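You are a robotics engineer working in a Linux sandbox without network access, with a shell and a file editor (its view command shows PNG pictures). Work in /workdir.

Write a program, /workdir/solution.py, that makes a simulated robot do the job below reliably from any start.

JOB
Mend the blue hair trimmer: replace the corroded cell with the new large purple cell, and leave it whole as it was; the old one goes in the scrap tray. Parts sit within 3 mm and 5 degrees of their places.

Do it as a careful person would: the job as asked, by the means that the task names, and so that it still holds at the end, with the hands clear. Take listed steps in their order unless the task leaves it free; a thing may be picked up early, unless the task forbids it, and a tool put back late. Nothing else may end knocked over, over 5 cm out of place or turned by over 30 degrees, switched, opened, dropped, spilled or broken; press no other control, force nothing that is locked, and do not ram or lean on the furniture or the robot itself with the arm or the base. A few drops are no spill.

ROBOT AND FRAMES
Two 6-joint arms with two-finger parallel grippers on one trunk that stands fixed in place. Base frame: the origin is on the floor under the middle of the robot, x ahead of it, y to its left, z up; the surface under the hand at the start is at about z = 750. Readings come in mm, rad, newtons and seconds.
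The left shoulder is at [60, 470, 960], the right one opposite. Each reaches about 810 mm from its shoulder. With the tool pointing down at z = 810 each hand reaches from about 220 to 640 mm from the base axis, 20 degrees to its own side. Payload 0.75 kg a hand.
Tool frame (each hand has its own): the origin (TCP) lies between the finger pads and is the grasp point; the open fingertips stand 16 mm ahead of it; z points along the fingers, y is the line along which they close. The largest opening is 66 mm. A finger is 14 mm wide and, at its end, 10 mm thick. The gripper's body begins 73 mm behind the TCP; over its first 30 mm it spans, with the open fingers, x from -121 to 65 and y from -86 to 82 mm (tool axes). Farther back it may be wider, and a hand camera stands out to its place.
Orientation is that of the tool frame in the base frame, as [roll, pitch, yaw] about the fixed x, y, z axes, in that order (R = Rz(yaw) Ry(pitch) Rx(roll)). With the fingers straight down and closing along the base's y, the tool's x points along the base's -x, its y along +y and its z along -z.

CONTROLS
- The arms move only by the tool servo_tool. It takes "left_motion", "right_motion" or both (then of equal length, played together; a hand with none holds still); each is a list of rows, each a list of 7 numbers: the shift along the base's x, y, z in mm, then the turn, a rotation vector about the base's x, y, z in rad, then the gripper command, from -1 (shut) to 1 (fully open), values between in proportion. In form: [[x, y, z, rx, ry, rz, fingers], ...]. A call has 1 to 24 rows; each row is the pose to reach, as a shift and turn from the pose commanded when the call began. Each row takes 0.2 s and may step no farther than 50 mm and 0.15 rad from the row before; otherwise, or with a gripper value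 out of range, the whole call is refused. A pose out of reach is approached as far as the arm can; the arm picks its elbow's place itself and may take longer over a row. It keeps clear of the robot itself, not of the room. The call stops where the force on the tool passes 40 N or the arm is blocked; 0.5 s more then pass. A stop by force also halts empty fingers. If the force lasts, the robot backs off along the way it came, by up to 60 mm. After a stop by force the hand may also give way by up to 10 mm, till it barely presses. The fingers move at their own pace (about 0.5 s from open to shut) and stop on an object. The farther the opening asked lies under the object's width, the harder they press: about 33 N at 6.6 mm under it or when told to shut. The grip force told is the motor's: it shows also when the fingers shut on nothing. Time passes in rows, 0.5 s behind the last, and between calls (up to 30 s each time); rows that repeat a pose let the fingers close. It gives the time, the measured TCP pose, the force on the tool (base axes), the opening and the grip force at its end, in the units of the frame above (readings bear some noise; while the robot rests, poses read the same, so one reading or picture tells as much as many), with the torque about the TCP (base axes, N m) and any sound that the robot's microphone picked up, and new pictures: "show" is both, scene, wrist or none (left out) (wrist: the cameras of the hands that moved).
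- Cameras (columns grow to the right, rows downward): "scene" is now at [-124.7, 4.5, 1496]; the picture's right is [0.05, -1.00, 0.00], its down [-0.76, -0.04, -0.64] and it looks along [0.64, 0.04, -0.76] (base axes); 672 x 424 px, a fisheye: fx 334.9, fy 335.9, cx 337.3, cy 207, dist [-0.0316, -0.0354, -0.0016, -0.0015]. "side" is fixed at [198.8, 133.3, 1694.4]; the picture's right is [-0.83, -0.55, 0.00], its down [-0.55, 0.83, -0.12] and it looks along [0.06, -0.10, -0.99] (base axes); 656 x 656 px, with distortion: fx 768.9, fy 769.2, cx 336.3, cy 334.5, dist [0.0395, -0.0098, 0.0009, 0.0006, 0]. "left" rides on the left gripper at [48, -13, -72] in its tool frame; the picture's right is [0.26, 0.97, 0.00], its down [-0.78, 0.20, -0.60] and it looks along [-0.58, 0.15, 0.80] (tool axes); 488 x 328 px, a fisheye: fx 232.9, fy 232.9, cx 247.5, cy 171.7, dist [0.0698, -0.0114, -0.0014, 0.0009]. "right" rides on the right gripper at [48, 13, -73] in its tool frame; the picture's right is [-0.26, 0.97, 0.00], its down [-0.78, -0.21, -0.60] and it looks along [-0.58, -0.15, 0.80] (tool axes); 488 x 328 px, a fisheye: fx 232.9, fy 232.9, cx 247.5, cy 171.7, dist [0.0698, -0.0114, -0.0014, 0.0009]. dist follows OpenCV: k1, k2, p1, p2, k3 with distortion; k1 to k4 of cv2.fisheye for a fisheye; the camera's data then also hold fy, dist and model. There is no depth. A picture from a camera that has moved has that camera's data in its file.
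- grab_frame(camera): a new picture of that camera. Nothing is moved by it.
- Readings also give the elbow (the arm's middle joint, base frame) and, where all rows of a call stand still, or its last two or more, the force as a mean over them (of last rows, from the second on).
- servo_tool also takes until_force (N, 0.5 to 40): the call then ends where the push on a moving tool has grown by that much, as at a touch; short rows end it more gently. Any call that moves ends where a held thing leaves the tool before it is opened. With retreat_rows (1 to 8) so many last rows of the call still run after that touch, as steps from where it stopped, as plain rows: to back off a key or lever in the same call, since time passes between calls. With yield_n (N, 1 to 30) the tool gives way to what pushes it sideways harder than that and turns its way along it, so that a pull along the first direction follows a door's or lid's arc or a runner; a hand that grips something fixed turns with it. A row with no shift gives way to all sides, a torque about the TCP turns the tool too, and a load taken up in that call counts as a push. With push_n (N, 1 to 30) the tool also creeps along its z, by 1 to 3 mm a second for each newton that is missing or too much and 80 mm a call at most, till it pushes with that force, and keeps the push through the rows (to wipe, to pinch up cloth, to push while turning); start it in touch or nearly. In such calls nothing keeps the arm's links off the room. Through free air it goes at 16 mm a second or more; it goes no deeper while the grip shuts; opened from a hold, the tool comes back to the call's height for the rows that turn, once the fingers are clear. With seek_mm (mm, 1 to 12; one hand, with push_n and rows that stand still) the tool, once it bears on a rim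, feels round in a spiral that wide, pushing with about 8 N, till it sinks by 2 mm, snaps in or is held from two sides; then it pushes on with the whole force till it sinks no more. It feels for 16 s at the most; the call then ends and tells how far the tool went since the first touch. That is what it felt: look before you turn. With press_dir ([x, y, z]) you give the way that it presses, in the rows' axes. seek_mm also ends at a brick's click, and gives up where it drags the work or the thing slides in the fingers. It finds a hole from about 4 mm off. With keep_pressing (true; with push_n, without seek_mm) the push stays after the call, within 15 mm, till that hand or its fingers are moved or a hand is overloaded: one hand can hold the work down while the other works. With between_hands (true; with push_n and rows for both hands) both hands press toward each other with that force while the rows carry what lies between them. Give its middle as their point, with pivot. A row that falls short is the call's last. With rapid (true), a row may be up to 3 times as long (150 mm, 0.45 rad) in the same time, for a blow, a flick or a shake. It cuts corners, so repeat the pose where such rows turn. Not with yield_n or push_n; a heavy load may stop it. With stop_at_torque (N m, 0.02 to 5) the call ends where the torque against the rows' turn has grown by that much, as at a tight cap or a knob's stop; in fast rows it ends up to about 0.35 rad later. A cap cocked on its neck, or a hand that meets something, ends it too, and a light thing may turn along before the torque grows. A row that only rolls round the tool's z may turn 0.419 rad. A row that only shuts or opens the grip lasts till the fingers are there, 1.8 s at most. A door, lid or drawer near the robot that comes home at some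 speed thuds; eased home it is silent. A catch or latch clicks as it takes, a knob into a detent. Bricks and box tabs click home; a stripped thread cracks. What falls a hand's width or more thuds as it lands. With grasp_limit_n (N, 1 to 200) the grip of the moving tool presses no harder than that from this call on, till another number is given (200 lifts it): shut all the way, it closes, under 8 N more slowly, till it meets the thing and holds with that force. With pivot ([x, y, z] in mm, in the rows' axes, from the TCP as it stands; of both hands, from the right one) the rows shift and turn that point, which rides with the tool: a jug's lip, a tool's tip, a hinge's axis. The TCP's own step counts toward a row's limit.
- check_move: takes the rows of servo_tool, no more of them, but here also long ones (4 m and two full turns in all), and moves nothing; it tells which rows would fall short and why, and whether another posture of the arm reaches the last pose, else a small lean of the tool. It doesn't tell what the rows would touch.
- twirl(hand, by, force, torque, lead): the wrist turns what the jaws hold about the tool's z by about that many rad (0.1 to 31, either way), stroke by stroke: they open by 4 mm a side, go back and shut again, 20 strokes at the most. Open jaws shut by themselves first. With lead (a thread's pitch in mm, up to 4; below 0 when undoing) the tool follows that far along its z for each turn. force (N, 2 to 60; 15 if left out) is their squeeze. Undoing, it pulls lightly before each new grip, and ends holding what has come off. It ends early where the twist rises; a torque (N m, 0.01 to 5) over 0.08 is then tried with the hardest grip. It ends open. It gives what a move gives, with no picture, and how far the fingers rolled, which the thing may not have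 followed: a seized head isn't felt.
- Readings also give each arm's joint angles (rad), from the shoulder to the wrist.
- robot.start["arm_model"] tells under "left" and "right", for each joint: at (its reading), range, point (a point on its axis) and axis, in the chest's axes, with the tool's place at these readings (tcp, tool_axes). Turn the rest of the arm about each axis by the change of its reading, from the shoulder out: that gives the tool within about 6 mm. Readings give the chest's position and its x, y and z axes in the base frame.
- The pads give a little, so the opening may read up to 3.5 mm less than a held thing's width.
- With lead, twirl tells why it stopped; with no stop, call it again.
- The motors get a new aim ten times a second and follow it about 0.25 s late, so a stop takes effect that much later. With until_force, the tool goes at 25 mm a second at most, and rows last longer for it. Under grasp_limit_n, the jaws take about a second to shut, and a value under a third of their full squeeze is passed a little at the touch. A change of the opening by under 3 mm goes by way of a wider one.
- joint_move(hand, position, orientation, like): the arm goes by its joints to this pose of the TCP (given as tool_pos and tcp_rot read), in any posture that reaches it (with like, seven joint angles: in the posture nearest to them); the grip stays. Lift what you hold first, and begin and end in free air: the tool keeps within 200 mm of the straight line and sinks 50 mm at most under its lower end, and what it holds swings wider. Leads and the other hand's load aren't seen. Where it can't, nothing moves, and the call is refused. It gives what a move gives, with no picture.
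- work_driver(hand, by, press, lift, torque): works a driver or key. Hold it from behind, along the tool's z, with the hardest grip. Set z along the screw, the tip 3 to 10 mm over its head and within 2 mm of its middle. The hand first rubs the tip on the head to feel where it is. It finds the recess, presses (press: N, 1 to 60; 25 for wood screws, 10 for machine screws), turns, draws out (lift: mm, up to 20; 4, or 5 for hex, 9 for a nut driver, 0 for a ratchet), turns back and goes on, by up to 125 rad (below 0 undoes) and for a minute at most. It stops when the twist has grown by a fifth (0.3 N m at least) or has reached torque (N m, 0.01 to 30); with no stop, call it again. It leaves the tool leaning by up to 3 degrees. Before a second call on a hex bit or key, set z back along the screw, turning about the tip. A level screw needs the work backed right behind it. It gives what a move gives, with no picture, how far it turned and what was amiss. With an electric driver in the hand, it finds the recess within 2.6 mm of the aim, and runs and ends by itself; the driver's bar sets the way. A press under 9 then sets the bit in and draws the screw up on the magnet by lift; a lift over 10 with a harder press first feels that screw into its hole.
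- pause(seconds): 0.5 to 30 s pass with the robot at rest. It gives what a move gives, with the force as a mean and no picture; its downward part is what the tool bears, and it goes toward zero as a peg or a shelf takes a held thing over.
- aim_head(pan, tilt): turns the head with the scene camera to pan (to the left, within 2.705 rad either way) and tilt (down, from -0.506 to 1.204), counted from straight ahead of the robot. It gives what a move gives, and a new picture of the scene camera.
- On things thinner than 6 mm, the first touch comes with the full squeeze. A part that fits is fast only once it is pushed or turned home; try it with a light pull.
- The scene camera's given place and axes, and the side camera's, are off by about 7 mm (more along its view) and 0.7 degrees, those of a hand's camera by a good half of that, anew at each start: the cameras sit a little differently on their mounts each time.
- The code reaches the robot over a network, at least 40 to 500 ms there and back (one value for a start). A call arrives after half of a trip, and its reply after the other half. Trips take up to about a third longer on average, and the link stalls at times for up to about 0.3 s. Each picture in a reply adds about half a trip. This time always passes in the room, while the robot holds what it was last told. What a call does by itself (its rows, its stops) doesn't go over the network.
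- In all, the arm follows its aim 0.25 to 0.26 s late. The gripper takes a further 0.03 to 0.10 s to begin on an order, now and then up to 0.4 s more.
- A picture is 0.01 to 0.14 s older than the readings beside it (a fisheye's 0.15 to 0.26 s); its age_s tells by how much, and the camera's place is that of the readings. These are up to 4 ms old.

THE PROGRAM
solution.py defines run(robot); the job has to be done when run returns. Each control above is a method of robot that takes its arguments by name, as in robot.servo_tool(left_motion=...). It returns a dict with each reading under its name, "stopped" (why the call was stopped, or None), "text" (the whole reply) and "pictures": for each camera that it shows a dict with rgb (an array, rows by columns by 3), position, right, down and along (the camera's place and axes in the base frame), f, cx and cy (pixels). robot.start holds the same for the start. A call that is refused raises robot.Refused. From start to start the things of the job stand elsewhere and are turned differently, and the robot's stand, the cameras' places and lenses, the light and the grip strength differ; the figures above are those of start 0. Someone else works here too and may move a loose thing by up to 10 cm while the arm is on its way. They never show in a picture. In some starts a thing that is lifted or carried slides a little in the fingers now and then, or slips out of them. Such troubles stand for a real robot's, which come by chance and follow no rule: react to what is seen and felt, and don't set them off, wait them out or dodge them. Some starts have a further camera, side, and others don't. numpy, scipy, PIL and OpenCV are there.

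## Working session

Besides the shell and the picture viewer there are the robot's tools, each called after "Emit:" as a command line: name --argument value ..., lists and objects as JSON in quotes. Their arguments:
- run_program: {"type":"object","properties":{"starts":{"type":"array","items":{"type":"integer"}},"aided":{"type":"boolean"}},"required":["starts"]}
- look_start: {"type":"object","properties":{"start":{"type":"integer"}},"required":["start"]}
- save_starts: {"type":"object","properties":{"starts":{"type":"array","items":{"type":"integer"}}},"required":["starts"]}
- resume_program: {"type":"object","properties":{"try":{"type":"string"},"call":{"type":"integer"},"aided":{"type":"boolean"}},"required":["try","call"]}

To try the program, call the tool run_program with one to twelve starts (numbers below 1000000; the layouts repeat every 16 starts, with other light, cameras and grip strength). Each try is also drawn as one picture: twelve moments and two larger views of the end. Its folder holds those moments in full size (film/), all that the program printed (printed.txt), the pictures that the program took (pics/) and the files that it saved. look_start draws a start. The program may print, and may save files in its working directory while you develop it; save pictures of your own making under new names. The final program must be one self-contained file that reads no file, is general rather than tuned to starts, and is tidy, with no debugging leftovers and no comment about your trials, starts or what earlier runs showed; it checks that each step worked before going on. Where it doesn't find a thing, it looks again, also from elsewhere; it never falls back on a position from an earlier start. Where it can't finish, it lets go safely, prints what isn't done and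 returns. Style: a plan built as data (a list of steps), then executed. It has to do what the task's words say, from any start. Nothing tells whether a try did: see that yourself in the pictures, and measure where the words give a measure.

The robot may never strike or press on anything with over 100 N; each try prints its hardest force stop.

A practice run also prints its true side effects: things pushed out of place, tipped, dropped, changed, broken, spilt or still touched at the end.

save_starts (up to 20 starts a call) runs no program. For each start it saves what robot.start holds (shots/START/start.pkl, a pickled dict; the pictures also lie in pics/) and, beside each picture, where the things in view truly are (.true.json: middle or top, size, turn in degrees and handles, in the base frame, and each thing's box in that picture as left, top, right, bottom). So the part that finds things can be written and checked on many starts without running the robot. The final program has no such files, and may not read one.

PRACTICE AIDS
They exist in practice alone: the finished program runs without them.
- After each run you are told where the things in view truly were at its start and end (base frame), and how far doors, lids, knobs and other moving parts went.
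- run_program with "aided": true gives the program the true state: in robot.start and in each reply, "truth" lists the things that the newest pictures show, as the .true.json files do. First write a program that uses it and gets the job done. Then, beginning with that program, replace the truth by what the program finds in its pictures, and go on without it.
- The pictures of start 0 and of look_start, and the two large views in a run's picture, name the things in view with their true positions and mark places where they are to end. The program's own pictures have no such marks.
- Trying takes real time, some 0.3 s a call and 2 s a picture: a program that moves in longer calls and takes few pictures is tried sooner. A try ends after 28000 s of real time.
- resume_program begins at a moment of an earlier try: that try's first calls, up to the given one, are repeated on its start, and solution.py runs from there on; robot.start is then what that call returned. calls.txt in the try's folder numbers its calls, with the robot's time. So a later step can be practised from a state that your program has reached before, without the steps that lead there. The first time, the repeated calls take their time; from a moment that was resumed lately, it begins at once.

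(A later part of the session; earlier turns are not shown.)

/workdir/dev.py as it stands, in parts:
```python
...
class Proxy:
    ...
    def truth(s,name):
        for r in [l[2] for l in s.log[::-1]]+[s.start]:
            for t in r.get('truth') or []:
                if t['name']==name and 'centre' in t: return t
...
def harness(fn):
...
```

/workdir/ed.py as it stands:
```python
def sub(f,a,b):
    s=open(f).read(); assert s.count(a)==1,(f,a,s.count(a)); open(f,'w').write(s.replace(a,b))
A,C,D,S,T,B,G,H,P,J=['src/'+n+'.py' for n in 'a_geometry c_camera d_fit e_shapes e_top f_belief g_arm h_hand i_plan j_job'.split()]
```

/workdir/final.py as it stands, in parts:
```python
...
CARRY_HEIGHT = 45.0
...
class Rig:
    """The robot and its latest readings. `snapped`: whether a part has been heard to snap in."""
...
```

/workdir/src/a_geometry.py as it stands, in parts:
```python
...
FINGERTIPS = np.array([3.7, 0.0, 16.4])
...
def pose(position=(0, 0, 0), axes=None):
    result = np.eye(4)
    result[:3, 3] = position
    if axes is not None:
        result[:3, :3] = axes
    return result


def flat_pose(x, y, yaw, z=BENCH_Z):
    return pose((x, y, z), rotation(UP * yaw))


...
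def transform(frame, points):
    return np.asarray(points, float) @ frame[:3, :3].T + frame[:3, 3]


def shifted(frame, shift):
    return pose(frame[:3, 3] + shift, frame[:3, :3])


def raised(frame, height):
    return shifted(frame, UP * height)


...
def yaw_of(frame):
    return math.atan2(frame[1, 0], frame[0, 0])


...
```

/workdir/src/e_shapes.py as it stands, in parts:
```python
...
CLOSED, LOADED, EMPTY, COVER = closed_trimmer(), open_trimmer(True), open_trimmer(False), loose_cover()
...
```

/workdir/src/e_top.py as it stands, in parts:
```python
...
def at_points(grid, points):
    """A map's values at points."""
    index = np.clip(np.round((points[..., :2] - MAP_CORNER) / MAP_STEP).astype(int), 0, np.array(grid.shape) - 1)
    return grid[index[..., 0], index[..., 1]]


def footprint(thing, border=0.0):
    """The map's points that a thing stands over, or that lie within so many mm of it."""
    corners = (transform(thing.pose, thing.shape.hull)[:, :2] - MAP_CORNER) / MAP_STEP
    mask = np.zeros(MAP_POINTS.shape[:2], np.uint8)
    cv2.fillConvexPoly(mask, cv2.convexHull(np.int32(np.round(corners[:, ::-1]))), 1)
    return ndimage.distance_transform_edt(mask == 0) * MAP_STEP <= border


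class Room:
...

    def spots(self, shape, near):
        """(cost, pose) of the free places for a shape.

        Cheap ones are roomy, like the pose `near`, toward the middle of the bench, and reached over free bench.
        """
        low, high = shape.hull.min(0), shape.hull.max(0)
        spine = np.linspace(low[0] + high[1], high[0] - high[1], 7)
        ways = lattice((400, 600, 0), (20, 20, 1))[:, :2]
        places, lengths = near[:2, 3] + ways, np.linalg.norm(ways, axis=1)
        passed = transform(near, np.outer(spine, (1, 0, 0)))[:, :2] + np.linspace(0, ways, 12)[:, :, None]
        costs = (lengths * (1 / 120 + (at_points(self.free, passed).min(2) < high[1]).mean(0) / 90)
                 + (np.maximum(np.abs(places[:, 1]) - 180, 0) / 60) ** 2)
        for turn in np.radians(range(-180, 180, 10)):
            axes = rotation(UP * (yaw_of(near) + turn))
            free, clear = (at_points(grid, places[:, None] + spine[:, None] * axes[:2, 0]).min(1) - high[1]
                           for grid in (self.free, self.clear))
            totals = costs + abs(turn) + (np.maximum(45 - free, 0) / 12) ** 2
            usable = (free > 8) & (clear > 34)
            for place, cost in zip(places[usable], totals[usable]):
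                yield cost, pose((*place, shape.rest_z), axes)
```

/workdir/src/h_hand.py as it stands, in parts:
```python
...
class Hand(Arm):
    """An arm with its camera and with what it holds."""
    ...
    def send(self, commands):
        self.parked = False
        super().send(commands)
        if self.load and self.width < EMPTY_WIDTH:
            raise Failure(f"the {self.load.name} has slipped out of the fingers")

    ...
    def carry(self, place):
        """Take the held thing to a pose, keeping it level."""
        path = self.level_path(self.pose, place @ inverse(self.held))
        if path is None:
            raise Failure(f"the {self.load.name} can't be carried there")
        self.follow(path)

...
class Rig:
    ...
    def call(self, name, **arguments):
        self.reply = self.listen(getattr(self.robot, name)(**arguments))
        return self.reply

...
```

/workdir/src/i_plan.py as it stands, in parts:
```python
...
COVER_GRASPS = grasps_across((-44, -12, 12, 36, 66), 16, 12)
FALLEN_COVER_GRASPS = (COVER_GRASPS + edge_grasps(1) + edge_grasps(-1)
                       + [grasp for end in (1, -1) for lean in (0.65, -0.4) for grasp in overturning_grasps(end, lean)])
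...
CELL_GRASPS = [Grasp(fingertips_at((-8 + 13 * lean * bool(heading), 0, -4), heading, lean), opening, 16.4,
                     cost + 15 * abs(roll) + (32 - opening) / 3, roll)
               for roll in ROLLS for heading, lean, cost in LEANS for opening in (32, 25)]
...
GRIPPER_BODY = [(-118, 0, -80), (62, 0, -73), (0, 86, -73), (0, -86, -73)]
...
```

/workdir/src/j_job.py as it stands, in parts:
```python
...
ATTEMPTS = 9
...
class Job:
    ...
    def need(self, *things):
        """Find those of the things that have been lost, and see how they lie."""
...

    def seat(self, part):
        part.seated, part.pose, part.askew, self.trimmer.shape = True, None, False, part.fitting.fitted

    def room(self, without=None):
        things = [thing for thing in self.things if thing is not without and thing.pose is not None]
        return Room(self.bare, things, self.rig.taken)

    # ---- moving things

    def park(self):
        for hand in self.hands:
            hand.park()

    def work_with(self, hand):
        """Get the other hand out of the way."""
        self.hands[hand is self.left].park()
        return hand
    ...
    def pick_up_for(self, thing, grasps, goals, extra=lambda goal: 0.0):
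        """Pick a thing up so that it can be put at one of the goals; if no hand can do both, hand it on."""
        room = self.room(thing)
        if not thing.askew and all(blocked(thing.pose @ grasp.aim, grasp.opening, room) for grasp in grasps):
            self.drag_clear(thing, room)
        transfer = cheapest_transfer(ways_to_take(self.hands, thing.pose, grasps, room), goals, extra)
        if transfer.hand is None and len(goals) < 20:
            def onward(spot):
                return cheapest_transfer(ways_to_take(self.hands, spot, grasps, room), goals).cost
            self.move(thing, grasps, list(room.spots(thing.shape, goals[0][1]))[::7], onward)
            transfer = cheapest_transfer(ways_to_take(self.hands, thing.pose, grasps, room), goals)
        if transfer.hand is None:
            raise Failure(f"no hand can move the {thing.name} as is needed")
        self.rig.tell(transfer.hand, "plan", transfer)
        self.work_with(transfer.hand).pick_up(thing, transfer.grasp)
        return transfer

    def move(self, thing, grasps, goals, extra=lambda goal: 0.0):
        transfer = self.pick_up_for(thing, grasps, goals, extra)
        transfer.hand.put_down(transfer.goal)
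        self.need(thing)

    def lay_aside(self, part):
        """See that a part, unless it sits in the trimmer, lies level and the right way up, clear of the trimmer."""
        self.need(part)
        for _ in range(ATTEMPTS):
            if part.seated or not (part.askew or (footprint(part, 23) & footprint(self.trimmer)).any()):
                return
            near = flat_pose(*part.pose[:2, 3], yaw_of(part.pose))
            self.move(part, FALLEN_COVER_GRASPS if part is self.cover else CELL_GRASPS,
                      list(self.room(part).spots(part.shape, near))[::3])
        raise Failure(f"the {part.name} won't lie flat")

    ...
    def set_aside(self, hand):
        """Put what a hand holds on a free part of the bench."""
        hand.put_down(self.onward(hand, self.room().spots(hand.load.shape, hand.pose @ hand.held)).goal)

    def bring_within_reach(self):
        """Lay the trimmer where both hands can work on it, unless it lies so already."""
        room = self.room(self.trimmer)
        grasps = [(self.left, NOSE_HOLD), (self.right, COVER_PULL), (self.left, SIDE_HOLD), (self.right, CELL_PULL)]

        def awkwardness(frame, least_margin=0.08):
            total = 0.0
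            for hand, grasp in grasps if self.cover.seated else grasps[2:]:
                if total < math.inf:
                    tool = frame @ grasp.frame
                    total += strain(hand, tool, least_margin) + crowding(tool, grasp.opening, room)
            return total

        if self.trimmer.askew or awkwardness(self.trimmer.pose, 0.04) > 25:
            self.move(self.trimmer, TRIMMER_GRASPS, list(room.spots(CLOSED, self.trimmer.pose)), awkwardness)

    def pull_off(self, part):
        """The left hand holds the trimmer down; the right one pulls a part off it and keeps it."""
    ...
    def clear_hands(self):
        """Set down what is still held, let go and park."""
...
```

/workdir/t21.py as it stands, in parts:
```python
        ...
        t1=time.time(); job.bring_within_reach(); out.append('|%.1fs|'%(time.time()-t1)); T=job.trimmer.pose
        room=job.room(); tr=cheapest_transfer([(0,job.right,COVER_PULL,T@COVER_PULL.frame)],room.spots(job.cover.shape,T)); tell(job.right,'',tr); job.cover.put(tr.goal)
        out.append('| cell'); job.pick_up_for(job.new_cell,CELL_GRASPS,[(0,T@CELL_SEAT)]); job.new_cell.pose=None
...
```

```bash
cd /workdir && cat > /tmp/e6.py <<'E'
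from ed import *
sub(T,'''            free, clear = (at_points(grid, places[:, None] + spine[:, None] * axes[:2, 0]).min(1) - high[1]
                           for grid in (self.free, self.clear))
            totals = costs + abs(turn) + (np.maximum(45 - free, 0) / 12) ** 2
            usable = (free > 8) & (clear > 34)
            for place, cost in zip(places[usable], totals[usable]):
''','''            gaps = at_points(free, places[:, None] + spine[:, None] * axes[:2, 0]).min(1) - high[1]
            totals = costs + abs(turn) + (np.maximum(45 - gaps, 0) / 12) ** 2
            for place, cost in zip(places[gaps > 8], totals[gaps > 8]):
''')
sub(T,'''    def spots(self, shape, near):
        """(cost, pose) of the free places for a shape.
''','''    def spots(self, shape, near, shunned=None):
        """(cost, pose) of the free places for a shape that leave room to work on the thing `shunned`.
''')
sub(T,'''        spine = np.linspace(low''','''        free = np.where(footprint(shunned, high[1] + 33), 0, self.free) if shunned else self.free
        spine = np.linspace(low''')
sub(J,"self.room().spots(hand.load.shape, hand.pose @ hand.held)).goal)","self.spots(hand.load, hand.pose @ hand.held)).goal)")
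sub(J,'''            near = flat_pose(*part.pose[:2, 3], yaw_of(part.pose))
            self.move(part, FALLEN_COVER_GRASPS if part is self.cover else CELL_GRASPS,
                      list(self.room(part).spots(part.shape, near))[::3])
''','''            grasps = FALLEN_COVER_GRASPS if part is self.cover else CELL_GRASPS
            self.move(part, grasps, self.spots(part, part.pose)[::3])
''')
sub(J,"list(room.spots(thing.shape, goals[0][1]))[::7]","self.spots(thing, goals[0][1])[::7]")
sub(J,"list(room.spots(CLOSED, self.trimmer.pose))","self.spots(self.trimmer, self.trimmer.pose)")
sub(J,'''    # ---- moving things
''','''    def spots(self, thing, near):
        return list(self.room(thing).spots(thing.shape, near, None if thing is self.trimmer else self.trimmer))

    # ---- moving things
''')
s=open('t21.py').read().replace("room.spots(job.cover.shape,T)","job.spots(job.cover,T)"); open('t21.py','w').write(s)
E
PYTHONPATH=/workdir python /tmp/e6.py && python t21.py
```

```text
0 (429,157,-60) l >(449,-3,-80) c8 |0.5s| r >(389,-203,-80) c3 | cell l >(458,-54,-80) c3 | cover r >(449,-3,-80) c0 3s
1 (462,74,-90) l >(422,-6,-110) c8 |0.5s| r >(502,-146,-100) c5 | cell l >(405,-55,-110) c6 | cover r >(422,-6,-110) c0 3s
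2 (461,40,-10) l >(381,60,-90) c5 |3.1s| r >(481,20,-110) c5 | cell l >(381,8,-90) c1 | cover r >(381,60,-90) c1 5s
3 (363,34,-55) r >(323,-6,-95) c8 |0.5s| r >(403,-226,-95) c5 | cell l >(318,-58,-95) c8 | cover r >(323,-6,-95) c0 3s
4 (347,39,-105) |0.1s| r >(407,-101,-95) c6 | cell r >(333,-12,-105) c9 roll | cover r >(347,39,-105) c1 2s
5 (383,17,-120) l >(303,-3,-90) c11 |0.6s| r >(483,-23,-90) c6 | cell l >(304,-55,-90) c0 | cover r >(303,-3,-90) c1 3s
6 (368,90,-65) l >(308,110,-95) c4 |0.5s| r >(428,-170,-95) c5 | cell l >(303,58,-95) c0 | cover r >(308,110,-95) c0 3s
7 (355,81,-125) l >(335,61,-95) c2 |0.6s| r >(455,21,-95) c5 | cell l >(330,9,-95) c1 | cover l >(335,61,-95) c1 3s
8 (421,-24,-130) r >(401,16,-110) c9 |0.5s| r >(561,-144,-100) c6 | cell l >(383,-34,-110) c0 | cover r >(401,16,-110) c1 3s
9 (384,-50,-170) r >(404,-30,-100) c1 |0.6s| r >(504,-50,-100) c2 | cell r >(395,-81,-100) c3 | cover r >(404,-30,-100) c0 3s
10 (391,-44,-130) r >(351,-4,-100) c6 |0.5s| r >(451,-164,-90) c5 | cell r >(342,-56,-100) c3 roll | cover r >(351,-4,-100) c0 3s
11 (490,90,-135) l >(370,90,-95) c15 |1.0s| r >(510,-250,-95) c8 | cell l >(365,37,-95) c1 | cover r >(370,90,-95) c1 3s
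12 (393,112,-120) l >(333,72,-100) c4 |0.4s| r >(493,-148,-90) c6 | cell l >(324,21,-100) c3 | cover r >(333,72,-100) c0 3s
13 (384,-21,-85) |0.1s| r >(504,-61,-95) c2 | cell l >(388,-73,-85) c1 | cover r >(384,-21,-85) c0 2s
14 (414,4,-105) |0.1s| r >(494,-36,-105) c6 | cell r >(401,-47,-105) c5 | cover r >(414,4,-105) c3 2s
15 (409,98,-40) l >(369,98,-140) c6 |1.1s| r >(449,-182,90) c7 | cell l >(329,65,-140) c0 | cover r >(369,98,-140) c2 5s
```

```bash
cd /workdir && cat >> dev.py <<'E'
def tru(px,name):
    t=px.truth(name)
    return f"{[int(v) for v in t['centre']]} y{t.get('yaw')} t{t.get('tilt')}" if t else '?'
def drop(hand,way):
    w=hand.width; g=lambda o: float(np.clip(2*o/66-1,-1,1))
    rows=[[*map(float,way*k),0,0,0,g(o)] for k,o in ((1,0),(2,w+10),(3,w+10),(3,w+10),(3,w+10))]
    r=hand.rig.call('servo_tool',**{hand.side+'_motion':rows}); hand.command=shifted(hand.command,way*3)
    if r['stopped']: hand.command=hand.read_pose
    load,hand.load=hand.load,None; hand.send([hand.command]*4); hand.load=load
def recover(job,step):
    for attempt in range(ATTEMPTS):
        try: job.clear_hands(); step(); return True
        except (Failure,job.rig.robot.Refused) as f: print(f'Trouble: {f}')
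    return False
def drill_cover(px,count=8,flip=False):
    rng=np.random.default_rng(int(abs(px.start['left_tool_pos'][0]*1000))+SEED)
    job=Job(px); cover=job.cover; job.attempt(Job.survey); job.attempt(Job.take_cover_off)
    for i in range(count):
        off=flat_pose(rng.uniform(-60,60),rng.uniform(-50,50),rng.uniform(-0.4,0.4),0); a=rng.uniform(0,6.28); way=np.array([math.cos(a),math.sin(a),0])*12
        try:
            job.need(job.trimmer); goal=job.trimmer.pose@off
            if cover.seated: job.pull_off(cover); hand=job.right
            else: hand=job.pick_up_for(cover,COVER_GRASPS,[(0,goal)]).hand
            hand.carry(raised(shifted(goal,-way*2.5),CARRY_HEIGHT)); drop(hand,way)
        except Failure as f: print('Trouble: drill',f)
        n=len(px.log); print(f'DROP {i} [{n}] off {off[:2,3]} -> {tru(px,"blue trimmer cover")} shell {tru(px,"large trimmer shell")}')
        ok=recover(job,lambda:job.lay_aside(cover))
        print(f'{"Done" if ok else "Not done"} {i} calls {len(px.log)-n} {tru(px,"blue trimmer cover")} seated {cover.seated}')
        if not ok: break
SEED=0
_tell=Rig.tell
def tell2(rig,arm,tag='',target=None):
    if tag=='plan':
        g=target.grasp; kind='over' if len(g.route) else 'edge' if g.lay[2,2]<0.99 else 'wide'
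        print(f"[{len(rig.robot.log)}] plan {arm.side[0]} {kind} cost {target.cost:.1f} at {transform(g.frame,FINGERTIPS)} axis {g.frame[:3,2]*10} roll {g.roll} open {g.opening} goal {target.goal[:2,3]} {np.degrees(yaw_of(target.goal)):.0f}")
    else: _tell(rig,arm,tag,target)
Rig.tell=tell2
_study=Hand.study
def study(hand,thing):
    ok=_study(hand,thing); print(f'[{len(hand.rig.robot.log)}] STUDY {ok} {transform(thing.pose,thing.shape.middle)} rpy {np.degrees(Rotation.from_matrix(thing.pose[:3,:3]).as_euler("xyz"))} true {tru(hand.rig.robot,"blue trimmer cover")}'); return ok
Hand.study=study
E
cat > solution.py <<'E'
import sys; sys.path.insert(0,'/workdir')
import dev
run=dev.harness(lambda px: dev.drill_cover(px,8))
E
python - <<'E'
import sys; sys.path.insert(0,'/workdir')
from dev import *
for g in FALLEN_COVER_GRASPS:
    if len(g.route) and g.roll==0 and g.opening==66:
        print([ (int(t[0,3]),int(t[2,3]),int(np.degrees(math.atan2(-t[0,2],-t[2,2]))),int(transform(t,GRIPPER_BODY)[:,2].min()-9.7)) for t in g.route[::4]], len(g.route))
E
```

```text
[(-25, 164, -37, 147), (-21, 169, -14, 207), (-17, 172, 8, 226), (-11, 173, 31, 194), (-6, 172, 54, 155), (-2, 169, 76, 115), (-2, 139, 76, 85), (17, 129, 67, 90), (35, 115, 57, 92), (48, 98, 48, 91), (58, 77, 38, 86), (64, 55, 29, 78), (65, 30, 19, 68)] 49
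[(-15, 170, -22, 204), (-10, 171, 0, 234), (-6, 169, 22, 188), (-2, 166, 45, 128), (-1, 162, 68, 72), (0, 157, 91, 28), (0, 127, 91, -1), (20, 118, 81, 3), (39, 105, 72, 8), (55, 89, 62, 11), (66, 69, 52, 13), (73, 48, 43, 15), (75, 25, 33, 16)] 49
[(55, 171, 37, 153), (52, 175, 14, 214), (47, 178, -8, 232), (42, 179, -31, 200), (36, 178, -54, 161), (32, 175, -76, 122), (32, 145, -76, 92), (11, 135, -67, 96), (-7, 120, -57, 97), (-21, 102, -48, 94), (-32, 80, -38, 89), (-38, 56, -29, 80), (-39, 30, -19, 68)] 49
[(45, 177, 22, 210), (40, 177, 0, 240), (36, 175, -22, 194), (33, 172, -45, 134), (31, 168, -68, 78), (30, 164, -91, 34), (30, 134, -91, 4), (8, 124, -81, 9), (-11, 110, -72, 13), (-28, 92, -62, 15), (-40, 72, -52, 16), (-47, 49, -43, 16), (-49, 25, -33, 16)] 49
```

```bash
cd /workdir && ls && wc -l src/*.py && cp -r src bak/src_1220 && cat src/i_plan.py
```

```text
__pycache__
bak
build.py
cal.py
cams.pkl
data.py
dev.py
devsol.py
ed.py
final.py
header.txt
kin.py
lib.py
mont.py
opar.pkl
opar2.pkl
opar3.pkl
par.pkl
par2.pkl
pics
runs
seen.pkl
shots
shp.py
solution.py
src
start0
t1.py
t10.py
t11.py
t12.py
t13.py
t14.py
t15.py
t16.py
t17.py
t18.py
t19.py
t2.py
t20.py
t21.py
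t22.py
t3.py
t30.py
t31.py
t32.py
t33.py
t34.py
t35.py
t36.py
t37.py
t38.py
t39.py
t4.py
t5.py
t6.py
t7.py
t8.py
t9.py
tools_list.py
tr.py
v
  178 src/a_geometry.py
   44 src/c_camera.py
  151 src/d_fit.py
  155 src/e_shapes.py
  169 src/e_top.py
   77 src/f_belief.py
  146 src/g_arm.py
  301 src/h_hand.py
  138 src/i_plan.py
  397 src/j_job.py
 1756 total


# ---------------------------------------------------------------- choosing hands, grasps and places

# The left hand holds the trimmer down while the right one pulls.
NOSE_HOLD = Grasp(tool_pose((-78, 0, 22), math.pi, 0.5), FULL_OPENING, 41.5)
COVER_PULL = Grasp(tool_pose((-14, 0, 32.5), 0, 0.5), FULL_OPENING, 45)
SIDE_HOLD = Grasp(tool_pose((-22, 0, 18.5), math.pi, 0.58), FULL_OPENING, 45)
CELL_PULL = Grasp(fingertips_at((43, 0, 7), 0, 0.25), 19, 16.4)

LEANS = [(heading, lean, 4 * abs(lean - 0.25)) for heading in (0, math.pi) for lean in (0, 0.25, 0.45)]
ROLLS = (0, -0.2, 0.2)


def grasps_across(places, z, best):
    """Grasps across the width of the cover or the trimmer, at places along it."""
    return [Grasp(fingertips_at((x, 0, z), heading, lean), opening, 2 * BODY_HALF_WIDTH(x),
                  cost + abs(x - best) / 15 + 15 * abs(roll) + (FULL_OPENING - opening) / 5, roll)
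            for x in places for heading, lean, cost in LEANS for roll in ROLLS for opening in (FULL_OPENING, 55)]


def edge_grasps(side):
    """Grasps of the upper edge of a cover that stands on its side; it is let go tipped toward its hollow."""
    lay = turned(pose((0, 0, -1.8)), (0.75 * side, 0, 0), (0, -22 * side, RIM_Z))
    return [Grasp(turned(fingertips_at((x, 8 * side, 19.2), heading, lean), (-side * math.pi / 2, 0, 0),
                         (x, 8 * side, 19.2)), 38, 16, 12 + cost + 15 * abs(roll), roll, lay)
            for x in (-20, 24, 70) for heading, lean, cost in LEANS for roll in ROLLS]


def overturning_grasps(end, lean):
    """Grasps near one end of a cover that lies on its back.

    The hand swings it on past hanging straight down, sets its far end on the bench, and lowers it about that
    end, so that it turns between the fingers.
    """
    x, foot = (68, (-59, 0, RIM_Z)) if end > 0 else (-42, (92, 0, RIM_Z))
    heading = 0 if end * lean > 0 else math.pi
    frame = turned(fingertips_at((x, 0, 22.5), heading, lean), (math.pi, 0, 0), (x, 0, 22.5))
    axis, pads = np.array([0, -end, 0]), (x, 0, 17)

    def tool(pitch, slip=0.0):
        cover = turned(pose(), axis * pitch, foot)
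        return turned(cover @ frame, axis * slip, transform(cover, pads))

    route = [raised(tool(1.15, slip), 30) for slip in np.linspace(math.pi - 1.15, 0, 21)]
    route += [raised(tool(1.15), height) for height in (22, 14, 7)]
    route += [tool(1.15 * (1 - share), 2.15 * share) for share in np.linspace(0, 1, 25)]
    return [Grasp(frame, opening, 2 * BODY_HALF_WIDTH(x), 15 + 15 * abs(roll) + (FULL_OPENING - opening) / 5, roll,
                  route=route) for roll in ROLLS for opening in (FULL_OPENING, 55)]


TRIMMER_GRASPS = grasps_across((-20, 5, 30), 4.5, 5)
COVER_GRASPS = grasps_across((-44, -12, 12, 36, 66), 16, 12)
FALLEN_COVER_GRASPS = (COVER_GRASPS + edge_grasps(1) + edge_grasps(-1)
                       + [grasp for end in (1, -1) for lean in (0.65, -0.4) for grasp in overturning_grasps(end, lean)])
# Fingers that lean toward the plus end grip farther from it, to clear the ribs of the cell's cradle.
CELL_GRASPS = [Grasp(fingertips_at((-8 + 13 * lean * bool(heading), 0, -4), heading, lean), opening, 16.4,
                     cost + 15 * abs(roll) + (32 - opening) / 3, roll)
               for roll in ROLLS for heading, lean, cost in LEANS for opening in (32, 25)]

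# How a part goes into the trimmer. seat: its pose there; fitted, bare: the trimmer's shape with and without it;
# hold, hold_force: how the trimmer is held down while the part is pulled off by the grasp pull; grasps: for
# picking it up loose; lookout: where to hold it to see past it; clearance: how far the fingers can open at
# the seat; press_points: where the fingertips may press it home, clear of the switch.
Fitting = namedtuple("Fitting", "seat fitted bare hold hold_force pull grasps lookout clearance press_points")
COVER_FITTING = Fitting(pose(), CLOSED, LOADED, NOSE_HOLD, 8, COVER_PULL, COVER_GRASPS, (0, 50, 32), 12,
                        [(30, 0, 27), (-28, 0, 27), (65, 0, 27)])
CELL_FITTING = Fitting(CELL_SEAT, LOADED, EMPTY, SIDE_HOLD, 15, CELL_PULL, CELL_GRASPS, (0, 26, 26), 2.2,
                       [(52, 0, 22), (38, 0, 22), (66, 0, 22)])
PUSH_FORCE = 12
GRIPPER_BODY = [(-118, 0, -80), (62, 0, -73), (0, 86, -73), (0, -86, -73)]

Transfer = namedtuple("Transfer", "cost hand grasp goal")


def strain(hand, tool, least_margin=0.03):
    """The cost of working at a tool pose close to the arm's limits."""
    margin = hand.margin(tool) if transform(tool, GRIPPER_BODY)[:, 2].min() > BENCH_Z + 10 else -1
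    if margin > least_margin:
        margin = min(margin, hand.margin(raised(tool, CARRY_HEIGHT)), hand.margin(backed(tool, HOVER)))
    return (max(0.25 - margin, 0) / 0.08) ** 2 if margin > least_margin else math.inf


def finger_ends(tool, opening):
    return transform(tool, [(3, side * (opening / 2 + 6), 16) for side in (1, -1)])


def blocked(tool, opening, room):
    """Whether a finger would come down on another thing of the job."""
    ends = finger_ends(tool, opening)
    return ((at_points(room.clear, ends) < 7) & (ends[:, 2] < BENCH_Z + 14)).any()


def crowding(tool, opening, room):
    """The cost of having the fingers or the gripper's body close to the bench or to other things."""
    parts = np.vstack([finger_ends(tool, opening), transform(tool, GRIPPER_BODY)])
    heights = parts[:, 2] - BENCH_Z
    lacking = np.clip(16 - at_points(room.free, parts), 0, 30) * (heights < (22, 22, 35, 35, 35, 35))
    sunk = np.maximum(5 * abs(tool[2, 1]) - heights[:2], 0)
    return (np.square(lacking / (8, 8, 15, 15, 15, 15)).sum() + np.square(sunk).sum()
            + 30 * blocked(tool, opening, room))


def cheapest_transfer(starts, goals, extra=lambda goal: 0.0):
    """The cheapest way to take a thing from one of (cost, hand, grasp, tool pose) to one of (cost, pose).

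    `extra` is a further cost of a goal that takes longer to work out.
    """
    best = Transfer(math.inf, None, None, None)
    starts = sorted(starts, key=lambda start: start[0])
    for goal_cost, goal in sorted(goals, key=lambda goal: goal[0]):
        if goal_cost + starts[0][0] >= best.cost:
            break
        goal_cost += extra(goal)
        for start_cost, hand, grasp, tool in starts:
            if goal_cost + start_cost >= best.cost:
                break
            cost = goal_cost + start_cost
            arrival, *working = grasp.route[::8] or [raised(grasp.lay @ grasp.frame, CARRY_HEIGHT),
                                                     grasp.lay @ grasp.frame]
            for frame in working:
                cost += strain(hand, goal @ frame) / len(working) if cost < best.cost else 0
            if cost < best.cost and hand.level_path(raised(tool, CARRY_HEIGHT), goal @ arrival):
                best = Transfer(cost, hand, grasp, goal)
    return best


def ways_to_take(hands, frame, grasps, room):
    """(cost, hand, grasp, tool pose) for a thing that lies at a pose."""
    for grasp in grasps:
        tool = frame @ grasp.aim
        for hand in hands:
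            yield grasp.cost + strain(hand, tool) + crowding(tool, grasp.opening, room), hand, grasp, tool


def way_held(hand):
    """The like for what a hand holds already."""
    return [(0.0, hand, hand.grasp._replace(frame=inverse(hand.held)), raised(hand.pose, -CARRY_HEIGHT))]
```

```bash
cd /workdir && cat src/j_job.py
```

```text
# ---------------------------------------------------------------- the job

HEAD_AIMS = [(0.1, 0.95), (0.55, 0.9), (-0.45, 0.9)]
ATTEMPTS = 9


class Part(Thing):
    """A thing that has a seat in the trimmer."""

    def __init__(self, belief, name, shape, fitting, seated):
        super().__init__(belief, name, shape)
        self.fitting, self.seated = fitting, seated


class Job:
    def __init__(self, robot):
        self.rig = Rig(robot)
        self.hands = self.left, self.right = self.rig.hands
        belief = self.rig.belief
        self.trimmer = Thing(belief, "trimmer", CLOSED)
        self.tray = Thing(belief, "scrap tray", scrap_tray())
        self.cover = Part(belief, "cover", COVER, COVER_FITTING, True)
        self.old_cell = Part(belief, "corroded cell", loose_cell("pink"), CELL_FITTING, True)
        self.new_cell = Part(belief, "new cell", loose_cell("purple"), CELL_FITTING, False)
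        self.things = [self.trimmer, self.tray, self.cover, self.old_cell, self.new_cell]
        self.head_error = np.zeros(3)
        self.bare = self.home = None

    # ---- finding things

    def head_view(self, pan, tilt):
        self.park()
        self.rig.call("aim_head", pan=pan, tilt=tilt)
        view = self.rig.picture("scene")
        view.pose = shifted(view.pose, self.head_error)
        return view

    def viewpoints(self):
        """Pictures of the bench from the head, then from the hands held high over it."""
        for pan, tilt in HEAD_AIMS:
            yield self.head_view(pan, tilt)
        for hand, outward in zip(self.hands, (1, -1)):
            for x, y in ((300, 120), (300, 340), (450, 300), (420, 160)):
                self.work_with(hand).hover(tool_pose((x, y * outward, BENCH_Z + 190), 0, 0.3))
                yield hand.look()

    def look_at(self, thing):
        """Hold a hand's camera close above a thing; gives the hand, or None if neither gets there."""
        place = (*transform(thing.pose, thing.shape.middle)[:2], BENCH_Z + 105 + 20 * thing.askew)
        options = [(hand, tool_pose(place, yaw_of(thing.pose) + heading, lean), 0.15 * abs(math.sin(heading)))
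                   for hand in self.hands for heading in np.radians([0, 90, 180, 270]) for lean in (0.3, 0.6)]
        hand, tool, _ = max(options, key=lambda option: min(option[0].margin(option[1]), 0.3)
                            - apart(option[0].pose, option[1])[0] / 5000 - option[2] * thing.askew)
        if hand.margin(tool) < 0:
            return None
        self.work_with(hand).hover(tool)
        return hand

    def examine(self, thing):
        """Look at a thing from close above; False if it isn't there."""
        hand = self.look_at(thing)
        if not hand or not thing.askew or thing.shape.colour != "blue":
            return bool(hand) and hand.find(thing)
        for frame in self.likely_places(hand.look(), thing)[:1]:
            thing.put(frame)
            return (self.look_at(thing) or hand).study(thing)
        return False

    def likely_places(self, view, thing):
        """Where a picture shows a thing's colours within reach, on the open bench rather than in the clutter."""
        openness = cv2.blur(np.float32(self.bare), (81, 81))
        return [frame for frame, _ in sightings(view, thing.shape) if at_points(openness, frame[:3, 3]) > 0.25
                and any(norm(frame[:2, 3] - hand.kinematics.shoulder[:2]) < 700 for hand in self.hands)]

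    def hunt(self, thing, views):
        """Follow up what the pictures show of a thing, until a hand's camera has it."""
        last = thing.pose
        for view in views:
            for frame in self.likely_places(view, thing):
                if thing.shape.colour != "grey" or apart(last, frame)[0] < 200:
                    thing.put(frame)
                    if self.examine(thing):
                        return
        thing.pose, thing.lost = last, True
        raise Failure(f"the {thing.name} is nowhere to be seen")

    def need(self, *things):
        """Find those of the things that have been lost, and see how they lie."""
        for thing in things:
            if thing.lost:
                thing.askew |= isinstance(thing, Part)
                if thing.pose is None or not self.examine(thing):
                    self.hunt(thing, self.viewpoints())
                if thing.askew and level(thing.shape, thing.pose) and thing.pose[2, 3] < thing.shape.rest_z + 6:
                    thing.askew = False
                    thing.put(thing.pose, 5)
                elif isinstance(thing, Part):
                    self.see_if_seated(thing)

    def see_if_seated(self, part):
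        miss = inverse(self.trimmer.pose @ part.fitting.seat) @ part.pose
        if norm(miss[:2, 3]) < 8 and miss[2, 3] < 8 and miss[0, 0] > 0.99 and level(part.shape, miss):
            self.seat(part)

    def seat(self, part):
        part.seated, part.pose, part.askew, self.trimmer.shape = True, None, False, part.fitting.fitted

    def room(self, without=None):
        things = [thing for thing in self.things if thing is not without and thing.pose is not None]
        return Room(self.bare, things, self.rig.taken)

    def spots(self, thing, near):
        return list(self.room(thing).spots(thing.shape, near, None if thing is self.trimmer else self.trimmer))

    # ---- moving things

    def park(self):
        for hand in self.hands:
            hand.park()

    def work_with(self, hand):
        """Get the other hand out of the way."""
        self.hands[hand is self.left].park()
        return hand

    def fingertips_on(self, thing, point):
        """The best hand, and its pose in a thing's frame, for pressing on a point with the shut fingertips."""
        touches = [Grasp(fingertips_at(point, heading, lean), 0, 0, cost) for heading, lean, cost in LEANS]
        cost, hand, touch, _ = min(ways_to_take(self.hands, thing.pose, touches, self.room(thing)),
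                                   key=lambda way: way[0])
        if cost == math.inf:
            raise Failure(f"no hand gets at the {thing.name}")
        return self.work_with(hand), touch.frame

    def drag_clear(self, thing, room):
        """Make room for the fingers round a thing. A cell is drawn lengthwise, so that it doesn't roll."""
        outline = transform(thing.pose, thing.shape.hull)
        ways = [length * rotation(UP * yaw) @ thing.pose[:3, 0] for length in (20, 35, 50, 70, 90)
                for yaw in np.radians(range(0, 360, 180 if thing.shape.round else 30))]
        way = max(ways, key=lambda way: min(at_points(room.free, outline + way).min(), 25) - norm(way) / 10)
        point = (0, 0, 9) if thing.shape.round else (24, 0, 27)
        hand, touch = self.fingertips_on(thing, point)
        hand.drag(thing, touch, way)
        self.need(thing)

    def pick_up_for(self, thing, grasps, goals, extra=lambda goal: 0.0):
        """Pick a thing up so that it can be put at one of the goals; if no hand can do both, hand it on."""
        room = self.room(thing)
        if not thing.askew and all(blocked(thing.pose @ grasp.aim, grasp.opening, room) for grasp in grasps):
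            self.drag_clear(thing, room)
        transfer = cheapest_transfer(ways_to_take(self.hands, thing.pose, grasps, room), goals, extra)
        if transfer.hand is None and len(goals) < 20:
            def onward(spot):
                return cheapest_transfer(ways_to_take(self.hands, spot, grasps, room), goals).cost
            self.move(thing, grasps, self.spots(thing, goals[0][1])[::7], onward)
            transfer = cheapest_transfer(ways_to_take(self.hands, thing.pose, grasps, room), goals)
        if transfer.hand is None:
            raise Failure(f"no hand can move the {thing.name} as is needed")
        self.rig.tell(transfer.hand, "plan", transfer)
        self.work_with(transfer.hand).pick_up(thing, transfer.grasp)
        return transfer

    def move(self, thing, grasps, goals, extra=lambda goal: 0.0):
        transfer = self.pick_up_for(thing, grasps, goals, extra)
        transfer.hand.put_down(transfer.goal)
        self.need(thing)

    def lay_aside(self, part):
        """See that a part, unless it sits in the trimmer, lies level and the right way up, clear of the trimmer."""
        self.need(part)
        for _ in range(ATTEMPTS):
            if part.seated or not (part.askew or (footprint(part, 23) & footprint(self.trimmer)).any()):
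                return
            grasps = FALLEN_COVER_GRASPS if part is self.cover else CELL_GRASPS
            self.move(part, grasps, self.spots(part, part.pose)[::3])
        raise Failure(f"the {part.name} won't lie flat")

    def onward(self, hand, goals):
        """The best of the goals for what a hand holds."""
        transfer = cheapest_transfer(way_held(hand), goals)
        if transfer.hand is None:
            raise Failure(f"the {hand.side} hand can't take the {hand.load.name} where it has to go")
        self.rig.tell(hand, "plan", transfer)
        return transfer

    def set_aside(self, hand):
        """Put what a hand holds on a free part of the bench."""
        hand.put_down(self.onward(hand, self.spots(hand.load, hand.pose @ hand.held)).goal)

    def bring_within_reach(self):
        """Lay the trimmer where both hands can work on it, unless it lies so already."""
        room = self.room(self.trimmer)
        grasps = [(self.left, NOSE_HOLD), (self.right, COVER_PULL), (self.left, SIDE_HOLD), (self.right, CELL_PULL)]

        def awkwardness(frame, least_margin=0.08):
            total = 0.0
            for hand, grasp in grasps if self.cover.seated else grasps[2:]:
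                if total < math.inf:
                    tool = frame @ grasp.frame
                    total += strain(hand, tool, least_margin) + crowding(tool, grasp.opening, room)
            return total

        if self.trimmer.askew or awkwardness(self.trimmer.pose, 0.04) > 25:
            self.move(self.trimmer, TRIMMER_GRASPS, self.spots(self.trimmer, self.trimmer.pose), awkwardness)

    def pull_off(self, part):
        """The left hand holds the trimmer down; the right one pulls a part off it and keeps it."""
        fitting = part.fitting
        self.bring_within_reach()
        self.work_with(self.left).take(self.trimmer, fitting.hold)
        self.left.press(fitting.hold_force)
        self.right.take(self.trimmer, fitting.pull)
        start, held_at = self.right.pose, self.left.pose
        self.right.adopt(part, fitting.pull._replace(frame=inverse(fitting.seat) @ fitting.pull.frame))
        part.seated, self.trimmer.shape = False, fitting.bare
        for height in (5, 10, 16, 24, CARRY_HEIGHT):
            self.right.line(raised(start, height), step=8)
            self.rig.tell(self.right, f"pull {height}", start)
        parting = (self.right.pose - start)[2, 3] - (self.left.pose - held_at)[2, 3]
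        if parting < 20 or self.left.width < fitting.hold.width - 6:
            self.right.line(start, step=8)
            self.right.load = None
            self.seat(part)
            raise Failure(f"the {part.name} doesn't come off")
        self.rig.snapped = False
        self.left.let_go()
        self.left.park()
        self.right.confirm_load()

    def fetch(self, part, goals):
        """Get a part into a hand, off the trimmer or from where it lies. `goals` gives where it may go."""
        if not part.seated:
            return self.pick_up_for(part, part.fitting.grasps, goals())
        self.pull_off(part)
        return self.onward(self.right, goals())

    def set_in(self, part):
        """Carry a loose part to its seat, let it down into it, press it and let go."""
        fitting, self.rig.snapped = part.fitting, False
        self.bring_within_reach()
        hand = self.pick_up_for(part, fitting.grasps, [(0, self.trimmer.pose @ fitting.seat)]).hand
        lookouts = [shifted(fitting.seat, np.multiply(fitting.lookout, (1, side, 1))) for side in (1, -1)]
        lookouts.sort(key=lambda place: apart(self.trimmer.pose @ place, hand.pose)[0])
        hand.carry(raised(self.trimmer.pose @ fitting.seat, CARRY_HEIGHT))
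        for aside in (0, 1.5, -1.5):
            hand.sight(self.trimmer, lookouts)
            hand.carry(raised(self.trimmer.pose @ fitting.seat, 24))
            hand.confirm_load()
            seat = self.trimmer.pose @ shifted(fitting.seat, (aside, 0, 0))
            target = seat @ inverse(hand.held)
            hand.line(raised(target, 18))
            hand.settle(raised(target, 16))
            if hand.lower(seat, (12, 9, 6, 3, 0), 6) < 9:
                hand.push_home(PUSH_FORCE)
                self.seat(part)
                self.trimmer.put(self.trimmer.pose, 5)
                hand.let_go(fitting.clearance)
                return hand.track(self.trimmer, 50)
            hand.line(raised(target, 30), step=8)
        raise Failure(f"the {part.name} doesn't go down into its seat")

    def press_home(self, part):
        """Press with the shut fingertips on a part that lies in its seat, until it snaps."""
        for point in part.fitting.press_points:
            if not self.rig.snapped:
                hand, touch = self.fingertips_on(self.trimmer, point)
                hand.approach(self.trimmer, touch, 0)
                hand.push_home(PUSH_FORCE + 4)
                hand.let_go()
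                hand.track(self.trimmer, 50)

    def install(self, part):
        """Snap a part into the trimmer. One that won't snap is taken out again for a fresh try."""
        self.lay_aside(part)
        self.need(self.trimmer)
        if not part.seated:
            self.set_in(part)
        self.press_home(part)
        if not self.rig.snapped:
            self.pull_off(part)
            raise Failure(f"the {part.name} doesn't snap in")

    # ---- steps

    def survey(self):
        view = self.head_view(*HEAD_AIMS[0])
        self.bare = bare_bench(view)
        self.hunt(self.trimmer, itertools.chain([view], self.viewpoints()))
        for frame, _ in sightings(view, CLOSED):
            if apart(frame, self.trimmer.pose)[0] < 35:
                self.head_error += self.trimmer.pose[:3, 3] - frame[:3, 3]
                view.pose = shifted(view.pose, self.trimmer.pose[:3, 3] - frame[:3, 3])
        self.bare = bare_bench(view)
        for thing in (self.new_cell, self.tray):
            seen = self.likely_places(view, thing)
            if seen:
                thing.put(seen[0])
            else:
                self.hunt(thing, self.viewpoints())
        for thing in (self.trimmer, self.new_cell, self.tray):
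            self.bare |= footprint(thing, 15)
        self.home = self.trimmer.pose

    def take_cover_off(self):
        cover = self.cover
        self.lay_aside(cover)
        if cover.seated:
            self.need(self.trimmer)
            self.pull_off(cover)
            self.set_aside(self.right)
            self.lay_aside(cover)

    def scrapped(self):
        if self.old_cell.pose is None:
            return False
        place = inverse(self.tray.pose) @ self.old_cell.pose
        return covered(place[:3, 3], -50, 50, 38) and place[2, 3] < 24

    def scrap_old_cell(self):
        self.need(self.old_cell, self.tray, self.trimmer)
        if self.scrapped():
            return
        places = [(abs(math.sin(yaw)) * 3, flat_pose(0, 0, yaw, 13)) for yaw in np.radians(range(0, 360, 20))]
        transfer = self.fetch(self.old_cell, lambda: [(cost, self.tray.pose @ place) for cost, place in places])
        place = inverse(self.tray.pose) @ transfer.goal
        transfer.hand.sight(self.tray, [raised(place, CARRY_HEIGHT + 10)])
        transfer.hand.put_down(self.tray.pose @ place, askew=True)
        self.need(self.old_cell)
        if not self.scrapped():
            raise Failure("the corroded cell missed the scrap tray")

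    def fit_new_cell(self):
        self.install(self.new_cell)

    def put_cover_on(self):
        self.install(self.cover)

    def put_trimmer_back(self):
        self.need(self.trimmer)
        distance, turn = apart(self.home, self.trimmer.pose)
        if distance > 20 or turn > 0.17 or self.trimmer.askew:
            self.move(self.trimmer, TRIMMER_GRASPS, [(0, self.home)])

    # ---- trouble

    def clear_hands(self):
        """Set down what is still held, let go and park."""
        for hand in self.hands:
            if hand.load and hand.width < EMPTY_WIDTH:
                thing, place = hand.load, hand.pose @ hand.held
                thing.askew = thing.lost = True
                thing.put(flat_pose(*place[:2, 3], yaw_of(place), thing.shape.rest_z + 6))
                hand.load = None
            if not hand.load and not hand.parked:
                hand.let_go(CELL_FITTING.clearance)
                hand.park()
        for hand in self.hands:
            if hand.load:
                hand.relax()
                hand.rise()
                self.set_aside(hand)
        self.park()

    def attempt(self, step):
        """Do a step, recovering from trouble and trying again; False if it can't be done."""
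        for attempt in range(ATTEMPTS):
            try:
                if attempt:
                    self.clear_hands()
                step(self)
                return True
            except (Failure, self.rig.robot.Refused) as failure:
                print(f"Trouble: {failure}")
        return False


PLAN = [
    ("find the trimmer, the new cell and the scrap tray", Job.survey),
    ("take the cover off", Job.take_cover_off),
    ("put the corroded cell in the scrap tray", Job.scrap_old_cell),
    ("fit the new cell", Job.fit_new_cell),
    ("put the cover back on", Job.put_cover_on),
    ("put the trimmer back where it lay", Job.put_trimmer_back),
    ("take the hands clear", Job.park),
]


def run(robot):
    job = Job(robot)
    for index, (name, step) in enumerate(PLAN):
        if not job.attempt(step):
            job.attempt(Job.clear_hands)
            print("Not done: " + "; ".join(name for name, _ in PLAN[index:]))
            return
    print("Done: the trimmer has its new cell and is closed; the corroded cell is in the scrap tray.")
```

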